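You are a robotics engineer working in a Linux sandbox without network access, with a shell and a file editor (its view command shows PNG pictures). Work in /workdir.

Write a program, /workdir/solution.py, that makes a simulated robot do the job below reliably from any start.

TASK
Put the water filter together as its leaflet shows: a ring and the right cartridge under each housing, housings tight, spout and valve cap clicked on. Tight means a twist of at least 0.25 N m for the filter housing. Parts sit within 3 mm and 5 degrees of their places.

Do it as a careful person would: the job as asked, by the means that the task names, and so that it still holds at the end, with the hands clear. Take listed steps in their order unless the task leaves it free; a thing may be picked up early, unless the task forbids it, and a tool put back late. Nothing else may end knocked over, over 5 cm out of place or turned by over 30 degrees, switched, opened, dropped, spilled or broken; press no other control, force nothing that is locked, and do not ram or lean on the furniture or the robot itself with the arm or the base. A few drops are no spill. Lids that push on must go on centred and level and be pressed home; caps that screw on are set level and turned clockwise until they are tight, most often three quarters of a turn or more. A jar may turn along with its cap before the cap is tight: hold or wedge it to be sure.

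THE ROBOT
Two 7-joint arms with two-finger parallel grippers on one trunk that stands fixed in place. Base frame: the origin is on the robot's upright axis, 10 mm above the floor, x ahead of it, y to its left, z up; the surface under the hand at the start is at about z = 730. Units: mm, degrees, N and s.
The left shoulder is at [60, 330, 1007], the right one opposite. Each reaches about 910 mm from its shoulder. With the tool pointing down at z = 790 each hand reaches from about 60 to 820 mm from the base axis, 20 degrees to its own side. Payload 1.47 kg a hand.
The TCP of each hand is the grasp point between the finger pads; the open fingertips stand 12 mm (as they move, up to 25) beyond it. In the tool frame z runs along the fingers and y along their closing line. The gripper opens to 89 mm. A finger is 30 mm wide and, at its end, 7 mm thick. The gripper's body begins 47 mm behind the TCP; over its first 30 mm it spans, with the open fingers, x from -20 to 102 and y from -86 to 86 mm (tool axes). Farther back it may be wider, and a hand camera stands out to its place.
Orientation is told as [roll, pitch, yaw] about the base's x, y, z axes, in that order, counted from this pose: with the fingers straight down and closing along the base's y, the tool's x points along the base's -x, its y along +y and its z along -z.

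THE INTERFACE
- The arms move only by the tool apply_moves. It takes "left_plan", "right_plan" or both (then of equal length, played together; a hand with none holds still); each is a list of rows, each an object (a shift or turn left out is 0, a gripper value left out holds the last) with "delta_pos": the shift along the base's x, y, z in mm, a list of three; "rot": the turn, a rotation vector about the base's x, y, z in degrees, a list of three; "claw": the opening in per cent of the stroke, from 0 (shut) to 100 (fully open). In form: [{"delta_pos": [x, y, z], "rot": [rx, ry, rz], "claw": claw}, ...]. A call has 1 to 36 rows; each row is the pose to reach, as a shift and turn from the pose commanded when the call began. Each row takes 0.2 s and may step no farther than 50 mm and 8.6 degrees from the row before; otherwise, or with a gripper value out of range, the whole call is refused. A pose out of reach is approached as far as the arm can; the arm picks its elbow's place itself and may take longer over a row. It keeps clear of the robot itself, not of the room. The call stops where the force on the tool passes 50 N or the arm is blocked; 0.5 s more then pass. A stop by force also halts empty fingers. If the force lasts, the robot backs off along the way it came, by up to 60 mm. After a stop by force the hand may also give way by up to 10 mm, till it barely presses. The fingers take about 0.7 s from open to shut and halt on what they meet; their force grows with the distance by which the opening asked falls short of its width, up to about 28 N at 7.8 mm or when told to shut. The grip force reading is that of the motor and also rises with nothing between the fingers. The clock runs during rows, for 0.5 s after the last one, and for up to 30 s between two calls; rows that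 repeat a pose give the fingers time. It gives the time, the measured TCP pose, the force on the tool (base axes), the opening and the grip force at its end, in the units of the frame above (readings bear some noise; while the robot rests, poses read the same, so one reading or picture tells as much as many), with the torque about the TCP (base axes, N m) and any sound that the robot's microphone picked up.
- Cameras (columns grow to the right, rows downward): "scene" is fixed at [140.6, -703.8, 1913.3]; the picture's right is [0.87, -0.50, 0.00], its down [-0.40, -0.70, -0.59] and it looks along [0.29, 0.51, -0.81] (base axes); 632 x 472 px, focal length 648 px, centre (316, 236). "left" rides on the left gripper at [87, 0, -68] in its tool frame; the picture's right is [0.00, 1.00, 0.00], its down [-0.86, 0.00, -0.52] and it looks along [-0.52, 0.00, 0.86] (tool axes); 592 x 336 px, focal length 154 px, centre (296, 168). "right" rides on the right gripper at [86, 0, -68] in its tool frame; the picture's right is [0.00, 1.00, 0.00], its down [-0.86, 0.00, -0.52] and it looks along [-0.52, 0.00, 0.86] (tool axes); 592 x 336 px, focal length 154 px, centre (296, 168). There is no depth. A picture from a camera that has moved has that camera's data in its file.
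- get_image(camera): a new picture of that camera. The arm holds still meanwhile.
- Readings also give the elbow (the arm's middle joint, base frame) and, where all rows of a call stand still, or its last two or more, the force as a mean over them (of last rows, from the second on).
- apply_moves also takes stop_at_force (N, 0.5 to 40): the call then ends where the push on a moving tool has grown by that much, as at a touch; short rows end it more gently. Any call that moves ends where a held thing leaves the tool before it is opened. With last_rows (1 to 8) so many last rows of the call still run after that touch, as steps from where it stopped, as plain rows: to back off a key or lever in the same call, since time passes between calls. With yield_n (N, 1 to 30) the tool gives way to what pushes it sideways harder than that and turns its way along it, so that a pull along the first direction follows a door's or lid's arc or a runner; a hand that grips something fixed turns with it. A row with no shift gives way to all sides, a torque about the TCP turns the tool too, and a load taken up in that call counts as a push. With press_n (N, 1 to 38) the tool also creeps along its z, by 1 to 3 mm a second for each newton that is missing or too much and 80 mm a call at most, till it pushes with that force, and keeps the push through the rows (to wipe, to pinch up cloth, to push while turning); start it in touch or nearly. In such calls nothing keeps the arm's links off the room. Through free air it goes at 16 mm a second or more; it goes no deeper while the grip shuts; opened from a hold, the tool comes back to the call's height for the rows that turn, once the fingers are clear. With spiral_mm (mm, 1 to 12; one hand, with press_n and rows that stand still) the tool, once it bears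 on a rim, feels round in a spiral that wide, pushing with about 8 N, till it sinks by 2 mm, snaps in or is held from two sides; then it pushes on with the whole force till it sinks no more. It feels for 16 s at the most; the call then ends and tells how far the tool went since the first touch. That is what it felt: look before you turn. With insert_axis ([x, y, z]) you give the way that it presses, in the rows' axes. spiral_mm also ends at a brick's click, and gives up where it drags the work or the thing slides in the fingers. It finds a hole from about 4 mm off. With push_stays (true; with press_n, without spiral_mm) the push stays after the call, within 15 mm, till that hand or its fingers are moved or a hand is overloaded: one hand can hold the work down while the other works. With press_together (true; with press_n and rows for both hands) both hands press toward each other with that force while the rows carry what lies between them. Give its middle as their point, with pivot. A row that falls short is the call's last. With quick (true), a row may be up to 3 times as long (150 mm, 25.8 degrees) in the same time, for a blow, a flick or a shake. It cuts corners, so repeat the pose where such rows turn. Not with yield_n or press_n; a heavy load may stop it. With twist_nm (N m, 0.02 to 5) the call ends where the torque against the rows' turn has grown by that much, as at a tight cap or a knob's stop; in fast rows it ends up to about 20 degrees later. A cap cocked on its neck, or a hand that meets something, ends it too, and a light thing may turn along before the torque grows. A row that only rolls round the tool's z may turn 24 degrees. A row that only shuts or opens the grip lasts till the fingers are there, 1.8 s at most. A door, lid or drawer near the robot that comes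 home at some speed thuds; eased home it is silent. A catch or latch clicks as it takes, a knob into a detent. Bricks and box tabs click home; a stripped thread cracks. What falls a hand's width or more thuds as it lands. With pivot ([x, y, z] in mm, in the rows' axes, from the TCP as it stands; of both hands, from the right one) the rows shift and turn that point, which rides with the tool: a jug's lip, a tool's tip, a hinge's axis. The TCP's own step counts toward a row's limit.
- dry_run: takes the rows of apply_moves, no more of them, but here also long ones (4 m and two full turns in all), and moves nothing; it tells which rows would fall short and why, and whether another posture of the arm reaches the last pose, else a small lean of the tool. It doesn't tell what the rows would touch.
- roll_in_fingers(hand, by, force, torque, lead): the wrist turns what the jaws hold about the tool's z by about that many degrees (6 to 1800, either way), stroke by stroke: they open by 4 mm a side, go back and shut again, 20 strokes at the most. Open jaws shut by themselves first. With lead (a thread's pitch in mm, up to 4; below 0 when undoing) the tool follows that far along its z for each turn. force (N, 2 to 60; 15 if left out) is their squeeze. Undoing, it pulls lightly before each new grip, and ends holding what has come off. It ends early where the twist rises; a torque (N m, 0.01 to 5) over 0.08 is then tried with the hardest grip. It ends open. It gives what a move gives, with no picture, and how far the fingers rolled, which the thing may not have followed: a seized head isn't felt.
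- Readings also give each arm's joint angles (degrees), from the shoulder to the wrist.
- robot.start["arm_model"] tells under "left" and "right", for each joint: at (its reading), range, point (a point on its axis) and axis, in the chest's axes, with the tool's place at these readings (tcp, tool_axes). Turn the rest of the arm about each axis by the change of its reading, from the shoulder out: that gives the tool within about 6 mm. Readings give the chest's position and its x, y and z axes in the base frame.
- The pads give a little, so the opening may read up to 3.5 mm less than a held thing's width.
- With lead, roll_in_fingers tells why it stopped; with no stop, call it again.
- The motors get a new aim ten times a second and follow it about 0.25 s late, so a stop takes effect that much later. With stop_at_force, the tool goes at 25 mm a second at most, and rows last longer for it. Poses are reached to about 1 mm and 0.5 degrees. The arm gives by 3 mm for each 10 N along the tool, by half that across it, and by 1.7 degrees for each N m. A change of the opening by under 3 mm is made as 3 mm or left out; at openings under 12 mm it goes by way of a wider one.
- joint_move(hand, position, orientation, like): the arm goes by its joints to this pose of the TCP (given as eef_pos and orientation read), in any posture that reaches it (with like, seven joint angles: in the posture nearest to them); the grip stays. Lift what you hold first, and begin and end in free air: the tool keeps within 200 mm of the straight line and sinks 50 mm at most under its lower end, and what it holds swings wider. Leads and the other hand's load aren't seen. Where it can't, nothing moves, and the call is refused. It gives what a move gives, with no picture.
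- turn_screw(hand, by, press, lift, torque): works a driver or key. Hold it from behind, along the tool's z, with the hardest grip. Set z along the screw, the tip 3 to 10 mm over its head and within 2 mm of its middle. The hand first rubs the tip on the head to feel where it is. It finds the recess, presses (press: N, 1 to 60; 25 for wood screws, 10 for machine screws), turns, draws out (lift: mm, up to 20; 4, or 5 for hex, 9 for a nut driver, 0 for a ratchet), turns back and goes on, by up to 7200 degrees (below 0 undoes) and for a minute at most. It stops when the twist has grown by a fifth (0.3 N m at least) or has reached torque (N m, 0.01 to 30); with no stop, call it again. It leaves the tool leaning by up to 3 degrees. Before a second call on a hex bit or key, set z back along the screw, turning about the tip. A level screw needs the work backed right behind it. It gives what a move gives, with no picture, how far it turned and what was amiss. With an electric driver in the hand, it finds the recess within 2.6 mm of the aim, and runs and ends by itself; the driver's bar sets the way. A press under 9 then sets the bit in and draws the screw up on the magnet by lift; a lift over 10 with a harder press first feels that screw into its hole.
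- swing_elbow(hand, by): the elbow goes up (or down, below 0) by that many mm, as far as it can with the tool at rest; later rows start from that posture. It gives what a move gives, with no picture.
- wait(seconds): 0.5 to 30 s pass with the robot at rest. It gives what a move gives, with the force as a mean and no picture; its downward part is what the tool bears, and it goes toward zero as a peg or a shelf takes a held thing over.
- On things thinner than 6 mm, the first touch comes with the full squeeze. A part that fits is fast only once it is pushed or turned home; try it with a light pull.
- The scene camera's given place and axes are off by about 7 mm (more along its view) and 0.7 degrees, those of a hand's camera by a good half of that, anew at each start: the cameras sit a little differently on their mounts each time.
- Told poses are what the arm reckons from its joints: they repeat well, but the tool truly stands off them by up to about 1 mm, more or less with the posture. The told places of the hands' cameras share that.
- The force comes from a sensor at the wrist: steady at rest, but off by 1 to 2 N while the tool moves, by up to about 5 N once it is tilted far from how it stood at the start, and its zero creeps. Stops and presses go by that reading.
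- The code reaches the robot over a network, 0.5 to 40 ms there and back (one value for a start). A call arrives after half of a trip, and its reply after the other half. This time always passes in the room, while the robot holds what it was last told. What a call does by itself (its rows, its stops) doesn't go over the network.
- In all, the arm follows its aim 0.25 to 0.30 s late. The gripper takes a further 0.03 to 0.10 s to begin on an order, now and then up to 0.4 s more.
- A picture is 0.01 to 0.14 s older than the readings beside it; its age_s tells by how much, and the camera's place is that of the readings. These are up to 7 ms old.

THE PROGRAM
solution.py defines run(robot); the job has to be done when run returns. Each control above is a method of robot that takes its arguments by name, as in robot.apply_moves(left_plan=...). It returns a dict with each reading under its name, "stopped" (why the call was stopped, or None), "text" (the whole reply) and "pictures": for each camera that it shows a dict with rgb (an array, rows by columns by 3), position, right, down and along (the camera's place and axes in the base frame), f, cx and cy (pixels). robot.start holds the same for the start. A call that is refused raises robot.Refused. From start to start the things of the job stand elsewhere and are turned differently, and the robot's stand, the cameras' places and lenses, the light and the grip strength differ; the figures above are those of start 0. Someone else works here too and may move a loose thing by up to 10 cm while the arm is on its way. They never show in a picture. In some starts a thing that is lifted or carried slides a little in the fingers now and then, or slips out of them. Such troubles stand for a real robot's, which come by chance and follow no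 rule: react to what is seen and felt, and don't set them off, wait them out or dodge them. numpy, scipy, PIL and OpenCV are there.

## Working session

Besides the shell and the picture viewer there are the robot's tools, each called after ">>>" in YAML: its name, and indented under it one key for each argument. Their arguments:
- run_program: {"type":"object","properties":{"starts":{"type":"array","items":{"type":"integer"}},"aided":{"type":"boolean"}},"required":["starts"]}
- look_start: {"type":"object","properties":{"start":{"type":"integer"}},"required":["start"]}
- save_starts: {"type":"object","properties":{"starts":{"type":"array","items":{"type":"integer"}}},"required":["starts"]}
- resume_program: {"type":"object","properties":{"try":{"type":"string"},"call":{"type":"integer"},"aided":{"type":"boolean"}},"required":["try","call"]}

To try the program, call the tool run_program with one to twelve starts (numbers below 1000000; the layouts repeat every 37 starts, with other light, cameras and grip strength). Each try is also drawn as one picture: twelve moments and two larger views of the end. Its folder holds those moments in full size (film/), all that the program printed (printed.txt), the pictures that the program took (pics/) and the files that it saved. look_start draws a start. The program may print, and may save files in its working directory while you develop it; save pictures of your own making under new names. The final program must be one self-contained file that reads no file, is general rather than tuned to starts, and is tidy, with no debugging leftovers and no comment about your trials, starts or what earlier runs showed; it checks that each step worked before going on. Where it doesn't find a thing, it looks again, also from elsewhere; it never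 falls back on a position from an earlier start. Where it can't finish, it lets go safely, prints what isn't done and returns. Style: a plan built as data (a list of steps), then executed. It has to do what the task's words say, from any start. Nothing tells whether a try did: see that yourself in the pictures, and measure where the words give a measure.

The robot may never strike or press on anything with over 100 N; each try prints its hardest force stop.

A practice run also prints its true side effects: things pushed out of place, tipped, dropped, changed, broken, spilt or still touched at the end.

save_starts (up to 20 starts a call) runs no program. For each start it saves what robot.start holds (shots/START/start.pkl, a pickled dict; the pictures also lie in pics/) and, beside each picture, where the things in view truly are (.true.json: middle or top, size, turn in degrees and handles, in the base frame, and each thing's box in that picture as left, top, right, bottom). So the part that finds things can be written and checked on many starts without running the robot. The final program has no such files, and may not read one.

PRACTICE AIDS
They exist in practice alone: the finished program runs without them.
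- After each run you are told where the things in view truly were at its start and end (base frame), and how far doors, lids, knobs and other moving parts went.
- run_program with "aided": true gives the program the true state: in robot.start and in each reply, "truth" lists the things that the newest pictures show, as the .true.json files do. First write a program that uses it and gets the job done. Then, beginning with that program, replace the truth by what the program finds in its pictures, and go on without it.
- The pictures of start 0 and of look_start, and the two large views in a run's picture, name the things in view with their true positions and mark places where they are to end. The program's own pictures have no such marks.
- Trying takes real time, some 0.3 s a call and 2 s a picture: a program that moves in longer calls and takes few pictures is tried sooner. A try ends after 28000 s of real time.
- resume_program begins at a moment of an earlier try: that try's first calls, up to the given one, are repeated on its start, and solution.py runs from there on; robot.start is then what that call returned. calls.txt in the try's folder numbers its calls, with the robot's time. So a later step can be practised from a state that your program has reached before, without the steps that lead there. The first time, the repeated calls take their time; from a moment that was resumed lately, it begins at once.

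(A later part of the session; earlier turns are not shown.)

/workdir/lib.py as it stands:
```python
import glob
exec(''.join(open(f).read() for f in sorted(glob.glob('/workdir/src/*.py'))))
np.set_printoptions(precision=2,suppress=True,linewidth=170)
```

```bash
cd /workdir && cat src/30_view.py
```

```text
# ---------------------------------------------------------------- pictures

WOOD = np.array([136.0, 100.0, 67.0], np.float32)   # pictures are balanced to give the bench this colour


def bench_colour(rgb):
    pixels = cv2.blur(rgb, (5, 5))[::3, ::3].reshape(-1, 3)
    hues, wood = np.log(pixels / pixels[:, 1:2]), WOOD
    for width in (0.2, 0.14, 0.1, 0.1):
        bench = abs(hues - np.log(wood / wood[1])).max(1) < width
        if bench.sum() > 150:
            wood = np.median(pixels[bench], axis=0)
    return wood


def ridges(image):
    """1 along the narrow, bright lines of an image."""
    height = cv2.morphologyEx(image, cv2.MORPH_TOPHAT, np.ones((13, 13)))
    return ramp(height - 0.4 * cv2.dilate(height, np.ones((7, 7))), 0.03, 0.09)


# Membership (0 to 1) of each colour, from u = log(R/G), v = log(B/G) and the level against the bench.
COLOURS = {
    "wood": lambda u, v, level: ramp(abs(u - 0.31), 0.17, 0.11) * ramp(abs(v + 0.40), 0.21, 0.14)
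    * ramp(level, 1.7, 1.5),
    "teal": lambda u, v, level: ramp(u, -0.05, -0.25) * ramp(abs(v - 0.02), 0.22, 0.12),
    "white": lambda u, v, level: ramp(np.hypot(u - 0.05, v + 0.06), 0.27, 0.17) * ramp(level, 0.5, 0.8),
    "black": lambda u, v, level: ramp(np.hypot(u, v), 0.36, 0.24) * ramp(level, 0.85, 0.6),
    "orange": lambda u, v, level: ramp(u, 0.40, 0.50) * ramp(v + 0.25 * u, 0.0, -0.12),
    "red": lambda u, v, level: np.maximum(ramp(u + 2 * np.minimum(v, 0), 0.02, 0.25),
                                          ridges(np.maximum(u + v, -0.09)) * ramp(u, 0.1, 0.2)),
    "blue": lambda u, v, level: ramp(v + 0.2 * u, 0.12, 0.28) * ramp(v - u, 0.1, 0.25) * ramp(level, 0.08, 0.16),
    "tint": lambda u, v, level: ramp(v + 0.45 * u, -0.15, -0.06) * ramp(level, 0.25, 0.45)
    * ramp(v - u + 0.25 * ramp(level, 1.6, 1.3), -0.12, 0.03),
    "coolness": lambda u, v, level: ramp(v + 0.45 * u, -0.5, 0.5),
    "shade": lambda u, v, level: ramp(level * np.exp(v), 0.0, 2.0),
    "grey": lambda u, v, level: ramp(np.hypot(u - 0.08, v + 0.08), 0.32, 0.2),
    "hollow": lambda u, v, level: ramp(cv2.morphologyEx(np.log(level) + v, cv2.MORPH_BLACKHAT, np.ones((27, 27))),
                                       0.1, 0.5),
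}
COLOURS["chrome"] = COLOURS["grey"]


class View:
    """A hand camera's picture, with the state of the hand when it was taken."""

    def __init__(self, arm, picture):
        self.arm, self.tool, self.gap = arm, arm.frame, arm.gap
        self.told = Frame(np.array(picture["position"], float),
                          np.array([picture["right"], picture["down"], picture["along"]], float).T)
        self.focal, self.centre = picture["f"], np.array([picture["cx"], picture["cy"]]) - 0.5
        self.rgb = picture["rgb"].astype(np.float32) + 4
        wood = bench_colour(self.rgb)
        arm.casts.append(wood / wood[1])
        self.rgb *= WOOD / (wood[1] * np.median(arm.casts, axis=0))
        self.layers = {"rgb": self.rgb, "open": self.unhidden()}

    def camera(self, mount=None):
        mount = self.arm.mount if mount is None else mount
        return self.told.carrying(Frame(mount[:3], rotation(mount[3:])))

    def project(self, points, mount=None):
        local = self.camera(mount).into(points)
        return local[..., :2] / np.maximum(local[..., 2:], 1.0) * self.focal + self.centre

    def unhidden(self):
        """1 where the hand itself is not in the picture."""
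        mask = np.ones(self.rgb.shape[:2], np.uint8)
        for corners in self.project(self.tool.out(box_corners(hand_boxes(self.gap)[:9]))):
            cv2.fillConvexPoly(mask, cv2.convexHull(np.round(corners).astype(np.int32)), 0)
        margin = 3 if self.arm.mount.any() else 21
        return cv2.erode(mask, np.ones((margin, margin), np.uint8)).astype(np.float32)

    def cover(self, parts):
        """Make the layer "bare": 1 where neither the hand nor any of these parts is in the picture."""
        mask = np.ones(self.rgb.shape[:2], np.uint8)
        for part in parts:
            points = part.frame.out(part.kind.surface)
            depth = self.camera().into(points)[:, 2].min()
            pixels = np.round(self.project(points)).astype(np.int32)
            if depth > 25 and part.kind.thin:
                cv2.polylines(mask, [pixels], part.kind is RING, 0, int(13 * self.focal / depth) + 1)
            elif depth > 25:
                cv2.fillConvexPoly(mask, cv2.convexHull(pixels), 0)
        self.layers["bare"] = self.layers["open"] * cv2.erode(mask, np.ones((3, 3), np.uint8))

    def layer(self, name):
        if name not in self.layers:
            red, green, blue = cv2.split(cv2.GaussianBlur(self.rgb, (0, 0), 0.7))
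            self.layers[name] = COLOURS[name](np.log(red / green), np.log(blue / green), green / WOOD[1])
        return self.layers[name]

    def sample(self, name, pixels):
        """A layer's values at pixels of any array shape; 0 outside the picture."""
        image, flat = self.layer(name), pixels.reshape(-1, 2)
        grid = np.resize(np.clip(flat, -9, 9999), (len(flat) // 512 + 1, 512, 2)).astype(np.float32)
        values = cv2.remap(image, grid, None, cv2.INTER_LINEAR).reshape(-1, *image.shape[2:])
        return values[:len(flat)].reshape(pixels.shape[:-1] + image.shape[2:])

    def stands_out(self, colour, inner, outer):
        """How far inner pixels have a colour that outer ones lack; clear plastic and chrome also show by contrast."""
        by_colour = self.sample(colour, inner) - 0.7 * self.sample(colour, outer)
        if colour == "tint":
            cooler = ramp(self.sample("coolness", inner) - self.sample("coolness", outer), 0.02, 0.1)
            return np.maximum(by_colour, 0.7 * cooler * (1 - self.sample("wood", inner)))
        if colour != "chrome":
            return by_colour
        inside, beside, beyond = (np.log(self.sample("rgb", p) + 12) for p in (inner, outer, 2 * outer - inner))
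        opposite = np.roll(beside, beside.shape[1] // 2, axis=1)
        at_edge, *round_it = ramp(np.linalg.norm([inside, beyond, opposite] - beside, axis=-1), 0.06, 0.4)
        return np.maximum(at_edge - 0.9 * np.maximum(*round_it), -0.05) * (0.7 + 0.5 * by_colour) + 0.25 * by_colour


def evidence(views, colour, points):
    """The mean membership of points in a colour, over the views that show them."""
    total = seen = 0.0
    for view in views:
        pixels = view.project(points)
        weight = view.sample("open", pixels)
        total, seen = total + weight * view.sample(colour, pixels), seen + weight
    return total / np.maximum(seen, 1.0)


def grid(xs, ys, z):
    return np.stack(np.broadcast_arrays(xs[:, None], ys[None, :], z), axis=-1).astype(float)


# ---------------------------------------------------------------- shapes
# outline(eyes) takes camera places (n, 3) in the shape's own frame.  It gives points on the
# silhouette (n, k, 3), their outward normals square to the line of sight, and which of them count.

def sight_normals(points, tangents, outward, eyes):
    normals = unit(np.cross(tangents, points - eyes[:, None]))
    return normals * np.sign((normals * outward).sum(-1, keepdims=True))


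class Slab:
    """A flat block with rounded edges that stands on z = 0."""

    def __init__(self, colour, back, front, width, height, fillet):
        self.colour, self.height, self.fillet = colour, height, fillet
        self.middle, self.size = np.array([(back + front) / 2, 0, 0]), np.array([front - back, width])
        xs, ys = np.arange(back + 14, front - 13, 8.0), np.arange(12 - width / 2, width / 2 - 11, 4.0)
        self.rim = np.array([(x, s * width / 2, 0) for s in (1, -1) for x in xs]
                            + [(x, y, 0) for x in (front, back) for y in ys])
        self.outward = np.repeat(toward(np.array([90.0, -90, 0, 180])), [len(xs)] * 2 + [len(ys)] * 2, 0)

    def outline(self, eyes):
        side_shows = ((eyes[:, None] - self.rim) * self.outward).sum(-1) > 0
        z = np.where(side_shows, self.fillet, self.height - self.fillet)
        core = self.rim - self.fillet * self.outward + z[..., None] * UP
        normals = sight_normals(core, np.cross(UP, self.outward), self.outward, eyes)
        return core + self.fillet * normals, normals, np.ones(z.shape, bool)

    def outside(self, points):
        """The level distance of points from the footprint; below 0 within it."""
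        beyond = abs(points - self.middle)[..., :2] - self.size / 2
        return np.linalg.norm(np.maximum(beyond, 0), axis=-1) + np.minimum(beyond.max(-1), 0)


class Drum:
    """A cylinder about the z axis, whose upper edge may be rounded off by a bevel."""

    def __init__(self, colour, radius, low, high, ends=(-1, 1), bevel=0.0, weight=1.0):
        self.colour, self.radius, self.low, self.high = colour, radius, low, high
        self.ends, self.bevel, self.weight = ends, bevel, weight

    def outline(self, eyes):
        radial, pieces = toward(np.arange(0, 360, 10.0)), []
        wall_shows = eyes @ radial.T > self.radius
        for end in self.ends:
            z, bevel = (self.high, self.bevel) if end > 0 else (self.low, 0.0)
            core = (self.radius - bevel) * radial + (z - bevel) * UP
            normals = sight_normals(core, np.cross(UP, radial), radial + end * UP, eyes)
            pieces.append((core + bevel * normals, normals, wall_shows != (end * (eyes[:, 2:] - z) > 0)))
        away = np.linalg.norm(eyes[:, :2], axis=1)
        spread = np.degrees(np.arccos(self.radius / np.maximum(away, self.radius)))
        heights = np.arange(self.low + 2, self.high - self.bevel - 1, 4.0)[:, None] * UP
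        for side in (1, -1):
            normals = toward(bearing(eyes) + side * spread)[:, None] + 0 * heights
            counts = np.broadcast_to(away[:, None] > 1.5 * self.radius, normals.shape[:2])
            pieces.append((self.radius * normals + heights, normals, counts))
        return [np.concatenate(piece, axis=1) for piece in zip(*pieces)]

    def distance(self, points):
        beyond = np.stack([np.linalg.norm(points[..., :2], axis=-1) - self.radius,
                           np.maximum(self.low - points[..., 2], points[..., 2] - self.high)], axis=-1)
        return np.linalg.norm(np.maximum(beyond, 0), axis=-1) + np.minimum(beyond.max(-1), 0)

    @cached_property
    def surface(self):
        heights = np.linspace(self.low, self.high, 2 + int(self.high - self.low) // 16)
        return np.concatenate([self.radius * toward(np.arange(0, 360, 30.0)) + z * UP for z in heights])


class Tube:
    """A round section along a curve."""

    def __init__(self, colour, radius, curve, weight=1.0):
        self.colour, self.radius, self.surface, self.weight = colour, radius, curve, weight
        self.tangents = unit(np.gradient(curve, axis=0))

    def outline(self, eyes):
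        normals = unit(np.cross(self.tangents, self.surface - eyes[:, None]))
        normals = np.concatenate([normals, -normals], axis=1)
        points = np.tile(self.surface, (2, 1)) + self.radius * normals
        return points, normals, np.ones(normals.shape[:2], bool)

    def distance(self, points):
        return np.linalg.norm(points[..., None, :] - self.surface, axis=-1).min(-1) - self.radius


class Bore:
    """The dark mouth of a hole on the z axis, which faces up (1) or down (-1)."""

    colour, weight = "hollow", 1.0

    def __init__(self, radius, z, facing):
        self.radius, self.facing, self.radial = radius, facing, toward(np.arange(0, 360, 15.0))
        self.rim = radius * self.radial + z * UP

    def outline(self, eyes):
        normals = sight_normals(self.rim, np.cross(UP, self.radial), self.radial, eyes)
        shows = self.facing * unit(eyes[:, None] - self.rim)[..., 2] > 0.35
        return np.broadcast_to(self.rim, normals.shape), normals, shows


class Shifted:
    """The outline of a shape that stands at another place."""

    def __init__(self, shape, at):
        self.shape, self.at, self.colour = shape, np.array(at), shape.colour

    def outline(self, eyes):
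        points, normals, counts = self.shape.outline(eyes - self.at)
        return points + self.at, normals, counts


BASE = Slab("white", -130.0, 210.0, 100.0, 32.0, 4.0)    # its origin is under the middle spigot
BOARD = Slab("teal", -140.0, 140.0, 175.0, 8.0, 0.5)


# ---------------------------------------------------------------- fitting outlines to pictures

class Edges:
    """The edges that a view shows near a shape's expected outline."""

    def __init__(self, view, shape, frame, reach):
        points, normals, counts = (a[0] for a in shape.outline(frame.into(view.camera().at)[None]))
        points, normals = points[counts], normals[counts]
        pixels = view.project(frame.out(points))
        across = unit((normals @ frame.axes.T @ view.camera().axes)[:, :2])
        scale = np.linalg.norm(view.project(frame.out(points + normals)) - pixels, axis=1)

        def along(name, offsets):
            return view.sample(name, pixels[:, None] + offsets[..., None] * across[:, None])

        offsets = np.arange(-reach, reach + 0.1, 0.5)[None]
        inner = (along(shape.colour, offsets - 1) + along(shape.colour, offsets - 2)) / 2
        if isinstance(shape, Slab):
            step = inner + (along("wood", offsets + 1.5) + along("wood", offsets + 3)) / 2 - 1
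        else:
            step = inner - (along(shape.colour, offsets + 1) + along(shape.colour, offsets + 2)) / 2
        free = "bare" if isinstance(shape, Slab) and "bare" in view.layers else "open"
        step *= along(free, offsets - 2) * along(free, offsets + 2)
        best = np.argmax(step - 0.2 * abs(offsets) / reach, axis=1)
        found = offsets[0, best]
        for _ in range(2):  # place the edge finely by unmixing the colours on its two sides
            rgb = along("rgb", found[:, None] + np.linspace(-2, 2, 9))
            contrast = rgb[:, :1] - rgb[:, -1:]
            share = ((rgb - rgb[:, -1:]) * contrast).sum(-1) / ((contrast ** 2).sum(-1) + 1e-3)
            found = found + np.clip(0.5 * (np.clip(share, 0, 1).sum(1) - 0.5) - 2, -1, 1)
        good = (step[np.arange(len(best)), best] > 0.45) & (scale > 0.3)
        self.view, self.points, self.across = view, points[good], across[good]
        self.target = (pixels * across).sum(1)[good] + found[good]
        self.expected = int(((view.sample(free, pixels) > 0.9) & (scale > 0.3)).sum())

    def errors(self, frame, mount=None):
        return (self.view.project(frame.out(self.points), mount) * self.across).sum(1) - self.target


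def solve(errors, start, spread):
    """Robust least squares on pixel errors, with each unknown expected within its spread of 0."""
    def residuals(x):
        e = errors(x)
        return np.concatenate([np.sign(e) * np.sqrt(np.log1p((e / 0.6) ** 2)) * 0.6, x / spread])
    return least_squares(residuals, start, x_scale=np.minimum(spread, 1.0), max_nfev=12).x


def find_slab(views, slab, table, xs, ys, yaws, avoid=(), within=np.inf):
    """The frame at which a slab's colour, with bare bench round it, fits the views best.

    It is not on a slab to avoid, and its middle is within that distance of the middle of the grid.
    """
    cell, cells = xs[1] - xs[0], grid(xs, ys, table + slab.height)
    inside, around = (evidence(views, c, cells).astype(np.float32) for c in (slab.colour, "wood"))
    for other in avoid:
        inside[slab.outside(other.into(cells)) < 20] = 0
    span = np.arange(-200, 201, cell)
    best = (-1.0, None)
    for yaw in yaws:
        beyond = slab.outside(grid(span, span, 0.0) @ rotation(UP * yaw) + slab.middle)
        masks = (beyond < 0, (beyond > 0) & (beyond < 22))
        score = sum(cv2.filter2D(image, -1, (mask / mask.sum()).astype(np.float32), borderType=cv2.BORDER_CONSTANT)
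                    for image, mask in zip((inside, around), masks))
        score *= flat_distance(cells, cells.mean((0, 1))) < within
        i, j = np.unravel_index(score.argmax(), score.shape)
        if score[i, j] > best[0]:
            best = (score[i, j], Frame.upright([xs[i], ys[j], table] - rotation(UP * yaw) @ slab.middle, yaw))
    return best[1] if best[0] > 0.85 else None


def reverse(slab, frame):
    return frame.carrying(Frame.upright(2 * slab.middle, 180.0))


def calibrate(arms, views, slabs):
    """Fit the cameras' mounts, the bench's height and the (slab, frame) pairs to all views at once."""
    def frames(x):
        return [frame.nudged([x[1 + 3 * i], x[2 + 3 * i], x[0], 0, 0, x[3 + 3 * i]])
                for i, (_, frame) in enumerate(slabs)]

    def mounts(x):
        return dict(zip(arms, x[1 + 3 * len(slabs):].reshape(-1, 6)))

    def errors(x):
        placed, mounted = frames(x), mounts(x)
        return np.concatenate([e.errors(placed[i], mounted[e.view.arm]) for i, e in edges])

    spread = np.array([30.0] + [30, 30, 10] * len(slabs) + [4, 4, 8, 0.6, 0.6, 0.6] * len(arms))
    x = np.zeros(len(spread))
    for reach in (14, 10, 6, 3, 2):
        edges = [(i, Edges(view, slabs[i][0], frame, reach)) for i, frame in enumerate(frames(x)) for view in views]
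        x = solve(errors, x, spread)
        for arm, mount in mounts(x).items():
            arm.mount = mount
    for view in views:
        view.layers["open"] = view.unhidden()
    return frames(x), float(np.median(abs(errors(x))))
```

```bash
cd /workdir && cat src/50_bench.py; cat build.sh; cat ev.sh lg.sh; ls dev; ls
```

```text
# ---------------------------------------------------------------- what is on the bench

COLLARS, VALVE, SOCKET = [(-85.0, 0.0), (0.0, 0.0), (85.0, 0.0)], (168.7, -26.0), (168.7, 26.0)    # on the base
RING_RESTS, HOLDER = [(-90.0, 40.0), (0.0, 40.0), (90.0, 40.0)], (89.5, -45.0)                  # on the seal board
SPOUT_SAG = 1.0         # how far the spout leans in its holder
LEAST_PERCHED = 0.19    # the score that will do for a part in a place that is made for it
INLET = (-136.0, 0.0, 16.0)
FITTINGS = np.concatenate(
    [Drum("white", radius, 32, top).surface + (*place, 0) for place, radius, top in
     [(c, 22, 46) for c in COLLARS] + [(c, 5.5, 56) for c in COLLARS] + [(VALVE, 5, 46), (SOCKET, 11, 50)]]
    + [22 * toward(np.arange(0, 360, 10.0)) + (*collar, 46) for collar in COLLARS]
    + [grid(np.arange(-130, 211, 10), np.arange(-50, 51, 10), 32).reshape(-1, 3)])
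STANDS = np.concatenate([Drum("teal", 9, 8, 28).surface + (*HOLDER, 0)] + [
    grid(x + np.arange(-32, 33, 4), y + np.array([-13, -9, 9, 13]), 12.5).reshape(-1, 3) for x, y in RING_RESTS])
LANDMARKS = {RING: RING.shapes[0], HOUSING: HOUSING.shapes[1], **{kind: kind.features[1] for kind in CARTRIDGES}}
CELL = 5.0
XS, YS = np.arange(200, 1000, CELL), np.arange(-850, 750, CELL)


def grown(mask, distance):
    return CELL * ndimage.distance_transform_edt(~mask) <= distance


def sliding(shift, turn):
    """The spread of a fit for something that stays flat on the bench."""
    return [shift, shift, 0.01, 0.001, 0.001, turn]


class Part:
    def __init__(self, kind, frame, views):
        self.kind, self.frame, self.seated = kind, frame, False
        self.views = views      # those that show it where it is now
        self.confirmed = False  # whether it has been sought again, and found in the same place

    @property
    def middle(self):
        return self.frame.out(self.kind.middle)

    @property
    def is_toppled(self):
        return self.frame.tilt > (20 if self.kind is RING else 45)


class Bench:
    """The base, the boards, the parts, and a mound over everything else that stands there."""

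    def __init__(self):
        self.top, self.base, self.boards, self.parts = 740.0, None, [], []
        self.spots = self.clutter = self.clearings = None

    def find_slabs(self, views):
        base = find_slab(views, BASE, self.top, XS, YS, range(0, 180, 4))
        boards = []
        while len(boards) < 2 and None not in boards:
            boards.append(find_slab(views, BOARD, self.top, XS, YS, range(-88, 92, 4), boards))
        if None in (base, *boards):
            raise Trouble("the base or a board is not in sight")
        self.base, self.boards = base, boards

    def orient_slabs(self, views):
        """Turn the base's frame so that its dark fittings and its blue inlet fit, and put the seal board first."""
        def whiteness(base):
            patch = grid(np.arange(-6, 7, 3), np.arange(-6, 7, 3), 0)
            points = base.out([patch + (*VALVE, 35), patch + (*SOCKET, 50)])
            return evidence(views, "shade", points).mean() - 0.3 * evidence(views, "blue", base.out([INLET]))[0]

        def rings_on(board):
            points = np.concatenate([RING.surface + (*rest, 16) for rest in RING_RESTS])
            return evidence(views, "red", board.out(points)).mean()

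        self.base = min(self.base, reverse(BASE, self.base), key=whiteness)
        self.boards = sorted((max(board, reverse(BOARD, board), key=rings_on) for board in self.boards),
                             key=rings_on, reverse=True)

    def move_slab(self, slab, old, new):
        """Move all that stands on a slab along with it."""
        for part in self.parts:
            if slab.outside(old.into(part.frame.at)) < 0:
                part.frame, part.views = new.carrying(part.frame.seen_from(old)), []
        return new

    def fit_slab(self, slab, frame, views, shift, turn):
        for view in views:
            view.cover(self.parts)
        return refine([slab], frame, views, frame, sliding(shift, turn), (12, 7, 4, 2))

    def follow_base(self, views, unsettled=None):
        """Fit the base and the parts that have settled on it to close views, for it slides a little in the work."""
        base, share = self.fit_slab(BASE, self.base, views, 1.5, 1)
        if share < 0.25:
            raise Lost("the base is not where it was")
        landmarks = [Shifted(LANDMARKS[part.kind], self.base.into(part.frame.at)) for part in self.parts
                     if part.seated and part is not unsettled and part.kind in LANDMARKS]
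        base, _ = refine([BASE, *landmarks], base, views, base, sliding(1.5, 1), (4, 3, 2))
        self.base = self.move_slab(BASE, self.base, base)

    def seek_slab(self, slab, old, views):
        """The best fit of a slab within a hand's length of where it was, and its share."""
        xs, ys = (np.arange(-300, 301, CELL) + centre for centre in old.out(slab.middle)[:2])
        new = find_slab(views, slab, self.top, xs, ys, old.yaw + np.arange(-40, 41, 4), within=120) or old
        return max((self.fit_slab(slab, frame, views, 9, 5) for frame in (old, new)), key=lambda fit: fit[1])

    def follow_boards(self, views):
        """Follow a board where close views show that it has slid."""
        for i, old in enumerate(self.boards):
            if flat_distance(old.at, views[0].tool.at) < 220:
                new, share = self.fit_slab(BOARD, old, views, 4, 2)
                if share < 0.5:
                    new, share = self.seek_slab(BOARD, old, views)
                if share > 0.5 and flat_distance(new.out(BOARD.rim), old.out(BOARD.rim)).mean() > 2:
                    self.boards[i] = self.move_slab(BOARD, old, new)

    def follow_slabs(self, views):
        """Find the base and the boards again, near where they were."""
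        self.base, *self.boards = (self.move_slab(slab, old, self.seek_slab(slab, old, views)[0])
                                   for slab, old in self.slabs())

    def slabs(self):
        return [(BASE, self.base)] + [(BOARD, board) for board in self.boards]

    def floor(self, points):
        """The height of the flat top under points."""
        heights = [slab.height * (slab.outside(frame.into(points)) < 0) for slab, frame in self.slabs()]
        return self.top + np.max(heights, axis=0)

    def map_clutter(self, wood):
        cells = grid(XS, YS, self.top)
        known = self.floor(cells) > self.top
        for part in self.parts:
            known |= flat_distance(cells, part.middle) < (75 if part.is_toppled else 40)
        known = grown(known, 15)
        behind_edge = np.maximum.accumulate(~grown(wood < 0.35, 10), axis=0)
        other = ~grown(~grown((wood < 0.35) & ~known & behind_edge, 60), 60) & ~known
        depth = CELL * ndimage.distance_transform_edt(other)
        self.clutter = (cells + UP * np.minimum(25 + 1.8 * depth, 270)[..., None])[::3, ::3][other[::3, ::3]]
        taken = (wood < 0.35) | other | (self.floor(cells) > self.top) | grown(~behind_edge, 20)
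        self.clearings = cells[::8, ::8][~grown(taken, 48)[::8, ::8]]

    def without(self, parts):
        bench = copy(self)
        bench.parts = [part for part in self.parts if part not in parts]
        return bench

    def loose(self, kind):
        return [part for part in self.parts if part.kind is kind and not part.seated]

    def lacks(self, kind):
        return kind.count - sum(part.kind is kind for part in self.parts)

    def clearings_near(self, point, ignoring):
        clearings = self.clearings[self.room(self.clearings + 20 * UP, ignoring) > 45]
        return clearings[np.argsort(flat_distance(clearings, point))][:40]

    def room(self, points, ignoring=None):
        """The distance of points from the inlet and from all known parts but one."""
        return np.min([np.linalg.norm(points - self.base.out(INLET), axis=-1) - 12]
                      + [p.kind.distance(p.frame.into(points)) for p in self.parts if p is not ignoring], axis=0)

    def obstacles(self, ignoring):
        """Points on all known things but one part; the hand comes from above, so the spout's arch is filled in."""
        return np.concatenate([self.base.out(FITTINGS), self.boards[0].out(STANDS)]
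                              + [board.out(BOARD.rim + BOARD.height * UP) for board in self.boards]
                              + [p.frame.out(p.kind.surface) - under * UP for p in self.parts if p is not ignoring
                                 for under in range(0, 101 if p.kind is SPOUT else 1, 33)])

    def perched(self, kind, views, spots, ignoring):
        """Fits of a spout in its holder or socket, and of a housing over a cartridge."""
        places = {SPOUT: [self.boards[0].out((*HOLDER, BOARD.height)), self.base.out((*SOCKET, 35))],
                  HOUSING: [self.base.out((*collar, 42)) for collar in COLLARS]}.get(kind, [])
        others = [part for part in self.parts if part.kind is kind and part is not ignoring]
        for at in places:
            if flat_distance(spots, at).min() < 20 and all(flat_distance(at, part.frame.at) > 20 for part in others):
                seeds = [Frame(at, rotation(UP * yaw) @ rotation([0, SPOUT_SAG, 0])) for yaw in range(0, 360, 3)]
                upright = Frame.upright(at)
                yield climb(kind, seeds if kind is SPOUT else [upright], views, [0, 0, 0, 0, 0, 2], upright)

    def sightings(self, kind, views, spots, tries, ignoring=None):
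        """The frames at which the views show a part of that kind that is not known already."""
        perched = sorted(self.perched(kind, views, spots, ignoring), key=lambda fit: -fit[1])
        sure = 0.3 if kind is SPOUT else LEAST_PERCHED
        yield from (frame for frame, score in perched if score > sure)
        spots = spots[self.room(spots + 10 * UP, ignoring) > 2] + 6 * UP * (kind is RING)
        for frame, score in search(kind, views, spots, tries):
            room = self.room(frame.out(kind.core), ignoring)
            is_new = np.median(room) > 3 if kind is RING else room.min() > 0
            if score > kind.least_score and is_new and flat_distance(self.spots, frame.out(kind.middle)).min() < 12:
                yield self.settle(kind, frame, views)
        yield from (frame for frame, score in perched if LEAST_PERCHED < score <= sure)

    def take_stock(self, views):
        cells = grid(XS, YS, self.top)
        wood = evidence(views, "wood", cells)
        cells[..., 2] = self.floor(cells)
        on_bench = ~grown(~grown(~grown(wood < 0.35, 10) | (cells[..., 2] > self.top), 70), 70)
        self.spots = cells[::2, ::2][on_bench[::2, ::2]]
        self.parts = [part for part in self.parts if part.seated]
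        for kind in (CERAMIC, CARBON, COTTON, HOUSING, RING, CAP, SPOUT):
            for _, frame in zip(range(self.lacks(kind)), self.sightings(kind, views, self.spots, 2 * kind.count + 3)):
                self.parts.append(Part(kind, frame, views))
        self.map_clutter(wood)

    def weighed_down(self, kind, ats, axes, views, margin):
        """The agreement of many poses of a spout, marked down for its height and for sinking into a top."""
        points = kind.surface @ axes.transpose(0, 2, 1) + ats[:, None]
        sunk = np.maximum(self.floor(points) + kind.radius - 1 - points[..., 2], 0).max(1)
        return agreement(kind, ats, axes, views, margin) - 0.03 * sunk - 0.005 * points[..., 2].mean(1)

    def settle(self, kind, frame, views):
        """Fit a part finely; one that is about upright stands square on what is under it."""
        if kind is SPOUT and frame.tilt < 10:
            return climb(kind, [frame], views, [0.3, 0.3, 0, 0.3, 0.3, 2], Frame.upright(frame.at))[0]
        if kind is SPOUT:
            for spread in (5, 3, 1.5):
                frame, _ = climb(kind, [frame], views, [spread] * 6, measure=self.weighed_down)
            return frame
        middle = Frame.upright(frame.out(kind.middle))
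        seeds = [frame]
        if kind is CAP:     # its outline is much the same however it lies
            seeds += [way.shifted(middle.at - way.out(kind.middle)) for way in resting(kind)[1:8]]
        free, _ = max((refine(kind.shapes, seed, views, middle, [5] * 3 + [15] * 3, (4, 3, 2), 0.45) for seed in seeds),
                      key=lambda fit: fit[1] + 0.06 * fit[0].axis[2] ** 8)
        if kind is CAP:
            free = hole_down(free, views)
        elif free.tilt > 120 and kind is not HOUSING:
            free = flipped(kind, free)
        slant = min(free.tilt, 180 - free.tilt)
        if slant > 45:
            return free
        at = free.out(kind.middle) - kind.middle
        floors = self.floor(at + 9 * toward(np.arange(0, 360, 45.0)))
        floor = floors[np.argmin(abs(floors - at[2]))]
        on_floor = at[2] < floor + (4 if kind is RING or floor > self.top + 20 else 9)
        square = Frame.upright([*at[:2], floor if on_floor else at[2]])
        square, _ = refine(kind.shapes, flipped(kind, square) if free.tilt > 90 else square, views, square,
                           [5, 5, 0.01 if on_floor else 3] + [0.001] * 3, (4, 3, 2))
        leans = kind in (RING, CAP) or score_of(kind, free, views) > score_of(kind, square, views) + 0.08
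        return free if leans and slant > (6 if kind is RING else 13) else square


#!/bin/bash
cd /workdir
if [ "$1" = final ]; then cat src/*.py > solution.py; else (cat src/*.py dev/log.py; echo "ONLY=${1:-None}"; cat dev/wrap.py; [ -n "$2" ] && cat dev/$2.py) > solution.py; fi
python -c "exec(open('solution.py').read())" && wc -l solution.py
#!/bin/bash
grep -E "^## (> pick|DROP|> draw_out|PRINT|< find_again|< still|> push_ring|> put_aside|< touch)" runs/$1/log.txt | sed "s/np.float64//g; s/array//g; s/cartridge//; s/## //; s/sealing //; s/valve //g; s/'//g; s/  */ /g; s/still_there/still/; s/find_again/find/; s/PRINT .*: /!! /; s/\([0-9][0-9][0-9]\)\.[0-9]\?/\1/g" | cut -c1-${W:-130}
#!/bin/bash
# lg.sh run pattern nth after
f=/workdir/runs/$1/log.txt; n=$(grep -n "$2" $f | sed -n "${3:-1}p" | cut -d: -f1); sed -n "$((n-${5:-0})),$((n+${4:-14}))p" $f | grep -v '^## > \(still\|follow\)' | sed "s/'//g; s/stop_at_force/sf/; s/, /,/g" | sed "${Q:-s/ q\\[[^]]*\\]//}; s/stopped in row/STOP/; s/the force on the tool changed.*/force/; s/array//g; s/apply //" | cut -c1-${W:-230}
c1.py
d1.py
d2.py
e1.py
e2.py
e3.py
e4.py
log.py
p1.py
s1.py
wrap.py
xlib.py
build.sh
cal9.pkl
data.py
dev
draw.py
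e1.py
e2.py
e3.py
ed.py
ev.sh
geo1.py
layouts.txt
lg.sh
lib.py
mont.py
pics
runs
shots
solution.py
src
src_v1
start0
t_b2.py
t_b3.py
t_cal.py
t_cap.py
t_close.py
t_col.py
t_dims.py
t_drop.py
t_elb.py
t_fb.py
t_fore.py
t_h.py
t_hand.py
t_lf.py
t_ly.py
t_moves.py
t_ms.py
t_parts.py
t_plan.py
t_post.py
t_rail.py
t_ring.py
t_sh.py
t_sh2.py
t_sh3.py
t_show.py
t_sp.py
t_sp2.py
t_sp3.py
t_stock.py
t_sv.py
t_sy.py
t_syn.py
t_tr.py
t_wb.py
t_x.py
t_yaw.py
tr.py
v
```

```bash
cd /workdir && cat dev/log.py dev/wrap.py dev/d2.py; cat t_ms.py t_sh3.py; cat ed.py; ls runs/028
```

```text
# ---- development logging
import pickle, time
class Spy:
    def __init__(s, robot):
        s.r=robot; s.start=robot.start; s.Refused=robot.Refused; s.meta=[]; s.n=0; s.f=open('log.txt','w'); s.truth={}; s.last=dict(robot.start)
    def __getattr__(s, name):
        def f(**kw):
            s.n+=1
            try: r=getattr(s.r,name)(**kw)
            except s.Refused as e:
                s.f.write('%d %s REFUSED %s\n'%(s.n,name,e)); raise
            s.last.update(r)
            h=kw.get('hand') or kw.get('camera') or ('left' if 'left_plan' in kw else 'right')
            if name=='get_image':
                s.meta.append(dict(n=s.n,cam=h,tag=TAG[0],truth=r.get('truth'),read={k:v for k,v in s.last.items() if k.startswith(('left','right'))},pic={k:v for k,v in r['pictures'][h].items() if k!='rgb'}))
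                pickle.dump((dict((k,v) for k,v in s.start.items() if k!='pictures'),s.meta),open('meta.pkl','wb'))
                s.f.write('%d pic %s #%d\n'%(s.n,h,len(s.meta)-1))
                if r.get('truth'): s.truth=r['truth']
            elif name=='dry_run': s.f.write('%d dry %s\n'%(s.n,r['text'][:400]))
            else:
                o={k:v for k,v in kw.items() if 'plan' not in k and k not in('hand','position','orientation','like')}
                ex=[l[:150] for l in r['text'].split('\n') if not l.startswith(('left_','right_','chest','time_s')) and 'joints allow' not in l and 'stops so far' not in l]
                s.f.write('%d t%.0f %s %s %d %s -> %s %s F%s Tz%s g%s/%s q%s %s\n'%(s.n,r['time_s'],name[:5],h[0],len(kw.get(h+'_plan',[])),o or '',r[h+'_eef_pos'],r[h+'_orientation'],r[h+'_force'],r[h+'_wrist_torque'][2],r[h+'_finger_gap'],r[h+'_grasp_force'],[round(q) for q in r[h+'_joint angles']],ex or ''))
            s.f.flush()
            return r
        return f
TAG=['']
NAMES={RING:'sealing ring',COTTON:'cotton cartridge',CARBON:'carbon cartridge',CERAMIC:'ceramic cartridge',HOUSING:'filter housing',CAP:'valve cap',SPOUT:'swan-neck spout'}
np.set_printoptions(precision=1,suppress=True,linewidth=200)
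SPY=[None]; JOB=[None]
def L(*a): SPY[0].f.write('## '+' '.join(map(str,a))+'\n'); SPY[0].f.flush()
_print=print
def print(*a): L('PRINT',*a); (_print(*a) if a[0]!='done:' else None)
def terr(k,f):
    T=[t for t in SPY[0].truth if t['name']==NAMES[k]]
    if not T: return ''
    c=f.out(k.middle+[36*(k is SPOUT),0,0]); t=min(T,key=lambda t:np.linalg.norm(c-t['centre']))
    return 'ERR %s tilt %.1f/%s'%(c-t['centre'],f.tilt,t['tilt'])
def hook(cls,name,post=None,pre=None):
    o=getattr(cls,name)
    def f(s,*a,**k):
        old=TAG[0]; TAG[0]=name; L('>',name,pre(s,*a) if pre else '')
        try: r=o(s,*a,**k)
        finally: TAG[0]=old
        if post: L('<',name,post(s,r,*a))
        return r
    setattr(cls,name,f)
def dump(b):
    pickle.dump(dict(top=b.top,base=tuple(b.base),boards=[tuple(x) for x in b.boards],parts=[(NAMES[p.kind],tuple(p.frame),p.seated) for p in b.parts],spots=b.spots,clutter=b.clutter,clearings=b.clearings,mounts={a.name:a.mount for a in JOB[0].arms}),open('bench%d.pkl'%SPY[0].n,'wb'))
    return [(p.kind.name[:4],p.middle.round().tolist(),round(p.frame.tilt)) for p in b.parts if not p.seated]
hook(Bench,'take_stock',lambda s,r,v:dump(s))
hook(Job,'survey',pre=lambda s,a:JOB.__setitem__(0,s))
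hook(Job,'pick',lambda s,r,p,c:(s.held.at,s.held.axis*57.3),lambda s,p,c:'%s %s ease %.1f %s lean %.0f/%.0f roll %.0f/%.0f goal %s'%(p.kind.name,p.middle,c.ease,c.arm.name,c.pick.lean,c.place.lean,c.arm.posture(c.pick).roll,c.arm.posture(c.place).roll,c.goal.at))
hook(Job,'still_there',lambda s,r,p,v:(r,'%.2f'%score_of(p.kind,p.frame,[v]),terr(p.kind,p.frame)))
HB=[None]
def sl_post(s,v):
    SPY[0].meta[-1]['held']=(NAMES[s.part.kind],tuple(HB[0])); k=s.part.kind
    return (s.held.at,s.held.axis*57.3,'CHANGED %s'%(s.held.at-HB[0].at) if k is not RING and abs(s.held.at-HB[0].at).max()>.01 else '',terr(k,v.tool.carrying(s.held)))
hook(Job,'sight_load',sl_post,lambda s:HB.__setitem__(0,s.held))
hook(Bench,'follow_base',lambda s,r,v,*a:(s.base.out([34,0,28]),'%.1f'%s.base.yaw,'share %.2f'%refine([BASE],s.base,v,s.base,[.01]*6,(2,))[1],[(t['centre'],t['yaw']) for t in SPY[0].truth if 'base' in t['name']]))
hook(Job,'is_socketed',lambda s,r:r)
hook(Job,'touch_top',lambda s,r,p:r)
hook(Job,'gauge',lambda s,r,*a:s.held.at,lambda s,*a:s.held.at)
hook(Job,'sink',lambda s,r,*a:(r,'foot %.1f'%s.foot_height()))
hook(Job,'push_ring',pre=lambda s,p,*a:a)
hook(Job,'find_again',lambda s,r,p:(p.middle,'%.2f'%score_of(p.kind,p.frame,p.views),terr(p.kind,p.frame)))
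hook(Job,'insert',lambda s,r,*a:'foot %.1f'%s.foot_height())
hook(Job,'draw_out',pre=lambda s,p,k:(p.middle,k.start,k.shift))
for n in('overview','centre','put_aside','screw','click','set_down','push_home'): hook(Job,n)
_run=run
def run(robot):
    SPY[0]=Spy(robot)
    if ONLY is not None: PLAN[:]=[PLAN[i] for i in ONLY]
    if not PLAN:
        j=Job(SPY[0]); j.survey(0); return
    _run(SPY[0])
_grips=grips
def grips(bench,part):
    for key,pose in _grips(bench,part):
        if part.kind is SPOUT and key[2]==135: key=(-6,)+key[1:]
        yield key,pose
_pick=Job.pick
def pick(s,part,carry):
    e=6 if int(s.bench.base.at[0]*10)%2 else -6
    _pick(s,part,carry._replace(pick=carry.pick._replace(turn=carry.pick.turn+e)))
    s.arm.picture(); t=[t for t in SPY[0].truth if 'spout' in t['name']][0]
    _print('hold',s.held.into(np.zeros(3)),'lean',carry.pick.lean,'err',e,'spout-hand yaw %.1f'%((t['yaw']-s.arm.pose.turn+90)%180-90),'gap',s.arm.gap,'tilt',t['tilt'])
Job.pick=pick
_sl=Job.sight_load
def sl(s):
    v=_sl(s); t=[t for t in SPY[0].truth if 'spout' in t['name']][0]
    _print('  over seat: spout-hand yaw %.1f'%((t['yaw']-s.arm.pose.turn+90)%180-90),'tilt',t['tilt']); return v
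Job.sight_load=sl
from lib import *; import re,sys
for d in sys.argv[1:]:
    on=False; o=[]
    for l in open(f'runs/{d}/log.txt'):
        q=re.search(r'-> (\[.*?\]) (\[.*?\]) F',l)
        if q: tool=Frame(np.array(eval(q[1])),Rotation.from_euler('xyz',eval(q[2]),degrees=True).as_matrix()@np.diag([-1.,1,-1]))
        if '> pick' in l: on='spout' in l
        if '< follow_base' in l:
            m=re.search(r"array\((\[.*?\])\), '([-\d.]+)', 'share ([\d.]+)",l); s=Frame.upright(eval(m[1]),float(m[2])).out([168.7-34,26,0])
            if on: o.append('sock(%.1f,%.1f|%s)'%(*s[:2],m[3]))
            else: pre=s
        if on and '< pick' in l: held=np.array(eval(re.search(r'array\((\[.*?\])',l)[1])); o.append('\nPICK foot(%.1f,%.1f)'%tuple(tool.out(held)[:2]))
        if on and '< sight' in l: o.append('turn%.0f'%(bearing(tool.axes[:,1])+90))
        if on and '> sink' in l: f=tool.out(held)
        if on and '< sink' in l: o.append('%.0f,%.0f:%s'%(*f[:2],l.split('foot ')[1][:2]))
        if on and 'is_socketed True' in l: o.append('IN(%.1f,%.1f)'%tuple(tool.out(held)[:2]))
    print(d,'before',pre[:2],*o)
from t_plan import *; from draw import *; from mont import mont
ims=[]
for a in sys.argv[1:]:
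    d,*ks=a.split(':'); j,b,start,M,mk=setup(d)
    ms=[m for m in M if 'held' in m and 'spout' in m['held'][0]]
    for k in ks:
        m=ms[int(k)]; v=mk(m); f=v.tool.carrying(Frame(*m['held'][1])); ims.append(overlay(v,[([Drum('grey',5,0,.1)],f)],f.at,32,6))
mont(ims,4,1)
def sub(f,a,b,end=None):
    p='/workdir/src/'+f+'.py' if '/' not in f else '/workdir/'+f; s=open(p).read()
    assert s.count(a)==1,(f,a,s.count(a))
    i=s.index(a); j=s.index(end,i+len(a)) if end else i+len(a)
    open(p,'w').write(s[:i]+b+s[j:])ls: cannot access 'runs/028': No such file or directory
```

```bash
cd /workdir && ls runs | tail -30; ls runs/028_94* | head; python t_ms.py 028_94 028_84 028_92 028_83 2>&1 | cut -c1-1500
```

```text
025_start58
025_start63
026_start104
026_start105
026_start107
026_start108
026_start109
026_start110
026_start87
026_start89
026_start93
026_start96
026_start97
026_start99
027_start43
027_start49
027_start55
027_start63
028_start100
028_start146
028_start74
028_start76
028_start78
028_start79
028_start83
028_start84
028_start91
028_start92
028_start94
028_start95
Traceback (most recent call last):
  File "/workdir/t_ms.py", line 4, in <module>
    for l in open(f'runs/{d}/log.txt'):
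             ~~~~^^^^^^^^^^^^^^^^^^^^^
FileNotFoundError: [Errno 2] No such file or directory: 'runs/028_94/log.txt'ls: cannot access 'runs/028_94*': No such file or directory
```

```bash
cd /workdir && export OMP_NUM_THREADS=1; python t_ms.py $(ls runs | grep -E '^(026|028)') 2>&1 | cut -c1-700
```

```text
026_start104 before [ 654.23 -111.53] 
PICK foot(689.9,-389.7) turn147 sock(655.3,-110.7|1.02) 655,-110:33 IN(655.1,-110.8)
026_start105 before [ 391.03 -209.03] 
PICK foot(563.9,-473.5) turn52 sock(390.4,-209.5|1.00) 391,-209:33 IN(390.8,-209.6)
026_start107 before [ 561.05 -131.25] 
PICK foot(535.7,-437.8) turn116 sock(560.7,-131.3|0.98) 560,-130:33 IN(560.5,-131.6)
026_start108 before [643.    86.46] 
PICK foot(705.2,-260.6) turn95 sock(644.1,88.2|0.55) 644,89:34 IN(643.2,87.8) 
PICK foot(643.7,88.5) turn24 sock(643.4,87.5|0.97) 644,87:35 IN(643.2,87.2)
026_start109 before [674.47  25.13] 
PICK foot(745.3,-494.5) turn-33 sock(675.2,24.8|1.02) 676,26:52 turn-34 sock(675.5,24.6|1.03) 675,25:49 674,26:49 671,28:49 678,24:33 IN(677.6,24.6) 
PICK foot(672.7,24.6) turn2 sock(674.8,24.9|1.00) 674,25:35 IN(675.1,25.4)
026_start110 before [631.9   49.13] 
PICK foot(594.1,-423.0) turn189 sock(632.3,49.8|1.00) 632,50:53 turn189 sock(631.9,49.1|1.04) 632,48:49 634,49:50 636,50:33 IN(636.8,49.6) 
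PICK foot(630.1,52.3) turn29 sock(630.5,48.6|0.83) 630,49:35 IN(630.2,49.5)
026_start87 before [448.18 -94.5 ] 
PICK foot(743.5,-297.3) turn27 sock(447.6,-94.3|0.78) 447,-95:34 IN(447.6,-94.4)
026_start89 before [638.54 -69.91] 
PICK foot(619.4,-421.8) turn135 sock(638.6,-70.9|0.90) 638,-70:35 IN(637.8,-70.4)
026_start93 before [ 395.44 -269.03] 
PICK foot(581.6,-498.8) turn60 sock(395.8,-269.5|1.00) 395,-270:33 IN(395.5,-270.0)
026_start96 before [356.41  -6.16] 
PICK foot(529.4,-470.9) turn-61 sock(356.3,-5.0|1.02) 356,-4:33 IN(356.2,-4.4)
026_start97 before [ 420.04 -273.76] 
PICK foot(545.4,-582.0) turn18 sock(419.5,-273.6|1.00) 421,-273:33 IN(419.9,-273.8)
026_start99 before [ 417.81 -127.83] 
PICK foot(569.1,-557.3) turn-36 sock(418.1,-125.9|1.04) 418,-126:33 IN(418.6,-125.8)
028_start100 before [591.04  99.96] 
PICK foot(604.0,-224.7) turn150 sock(593.2,98.8|1.00) 593,99:33 IN(592.7,99.0)
028_start146 before [674.96  23.77] 
PICK foot(740.1,-497.2) turn-35 sock(674.8,24.1|1.03) 675,23:35 IN(675.5,24.2) 
PICK foot(671.4,24.4) turn2 sock(674.8,23.8|1.02) 675,24:34 IN(675.6,24.2)
028_start74 before [473.43  24.82] 
PICK foot(743.0,-408.8) turn-54 sock(473.5,25.9|1.02) 474,25:35 IN(474.0,24.6)
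028_start76 before [648.   -55.19] 
PICK foot(637.8,-533.5) turn106 sock(650.5,-54.0|0.74) 651,-54:52 turn107 sock(650.2,-54.1|0.79) 650,-54:33 IN(647.8,-54.8) 
PICK foot(650.2,-54.6) turn29 sock(648.4,-54.5|0.94) 649,-56:36 IN(648.2,-53.8)
028_start78 before [519.06  59.19] 
PICK foot(799.1,-218.1)
028_start79 before [608.66  52.91] 
PICK foot(683.5,-381.0) turn106 sock(608.3,53.7|1.05) 609,54:33 IN(608.0,53.5) 
PICK foot(607.6,52.8) turn50 sock(608.3,53.0|0.93) 608,53:34 IN(608.3,53.3)
028_start83 before [ 714.64 -177.15] 
PICK foot(665.1,-489.1) turn10 turn150 turn150 
PICK foot(588.8,-82.7) turn-55 sock(714.6,-177.2|0.87) 715,-176:52 turn-55 sock(714.4,-177.1|0.81) 714,-176:49 715,-179:49 714,-177:49 718,-180:33 IN(717.1,-180.3) 
PICK foot(714.4,-176.5) turn-5 sock(713.6,-176.6|0.88) 713,-177:36 IN(713.0,-176.2)
028_start84 before [665.61  -7.88] 
PICK foot(794.5,-499.6) turn-40 sock(664.5,-10.1|0.99) 665,-10:53 turn-40 sock(664.4,-9.9|0.99) 664,-10:49 663,-8:49 661,-7:49 666,-12:49 659,-5:50 658,-3:34 IN(657.2,-3.8) 
PICK foot(661.7,-9.3) turn-8 sock(665.6,-8.9|1.00) 666,-9:54 turn-8 sock(665.5,-8.5|0.96) 665,-9:38 IN(664.5,-8.5) 
PICK foot(664.3,-8.8) turn60 sock(664.0,-9.5|1.04) 664,-10:55 turn60 sock(663.8,-10.0|1.04) 664,-9:56 664,-7:55 666,-5:55 663,-12:36 668,-3:55 669,-3:54 671,1:54 661,-15:35 671,3:37 IN(671.1,3.6)
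028_start91 before [692.23  92.95] 
PICK foot(765.9,-263.7) turn74 sock(693.5,90.4|1.04) 694,90:33 IN(693.0,90.6) 
PICK foot(693.6,89.2) turn-27 sock(692.4,92.8|1.08) 692,94:35 IN(691.1,92.3)
028_start92 before [760.52 -39.89] 
PICK foot(714.3,-400.4) turn59 sock(763.8,-41.4|0.94) 764,-40:52 turn59 sock(763.1,-41.5|0.94) 763,-42:49 762,-44:50 765,-39:50 760,-44:49 766,-38:49 759,-47:49 767,-34:49 758,-49:49 768,-35:49 756,-52:49 769,-31:49 755,-54:48 760,-40:33 IN(760.5,-40.2) 
PICK foot(763.6,-41.4) turn-32 sock(760.7,-38.4|0.94) 761,-38:53 turn-32 sock(760.0,-37.9|0.94) 759,-37:49 761,-41:35 IN(762.8,-38.9)
028_start94 before [694.77   5.07] 
PICK foot(662.3,-452.7) turn-50 sock(694.4,5.9|1.00) 695,6:53 turn-49 sock(694.9,6.2|0.82) 695,6:50 694,8:49 696,5:51 692,10:33 698,3:51 690,12:33 699,0:33 688,13:32 701,-0:32 688,14:32 702,-3:52 685,17:32 696,7:32 693,5:32 695,9:33 692,6:33 698,7:32 695,4:33 694,11:33 691,8:32 turn30 
PICK foot(487.1,-48.7) turn30 
PICK foot(698.2,-173.1) turn30 
PICK foot(737.4,-130.5) turn30 
PICK foot(736.8,-130.2) turn30 
PICK foot(736.3,-129.0) turn30 
PICK foot(736.6,-128.0) turn30 
PICK foot(733.0,-127.4) turn60 
PICK foot(765.3,-151.8) turn60 
PICK foot(762.4,-154.9) turn60 
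PICK foot(679.2,-126.8) turn60 
PICK foot(754.3,-155.0) turn60
028_start95 before [544.95 -18.88] 
PICK foot(530.6,-498.7) turn244 sock(544.2,-18.6|1.00) 545,-19:39 IN(544.9,-19.0) 
PICK foot(544.2,-18.5) turn50 sock(543.2,-20.6|1.03) 543,-22:36 IN(542.5,-20.0)
```

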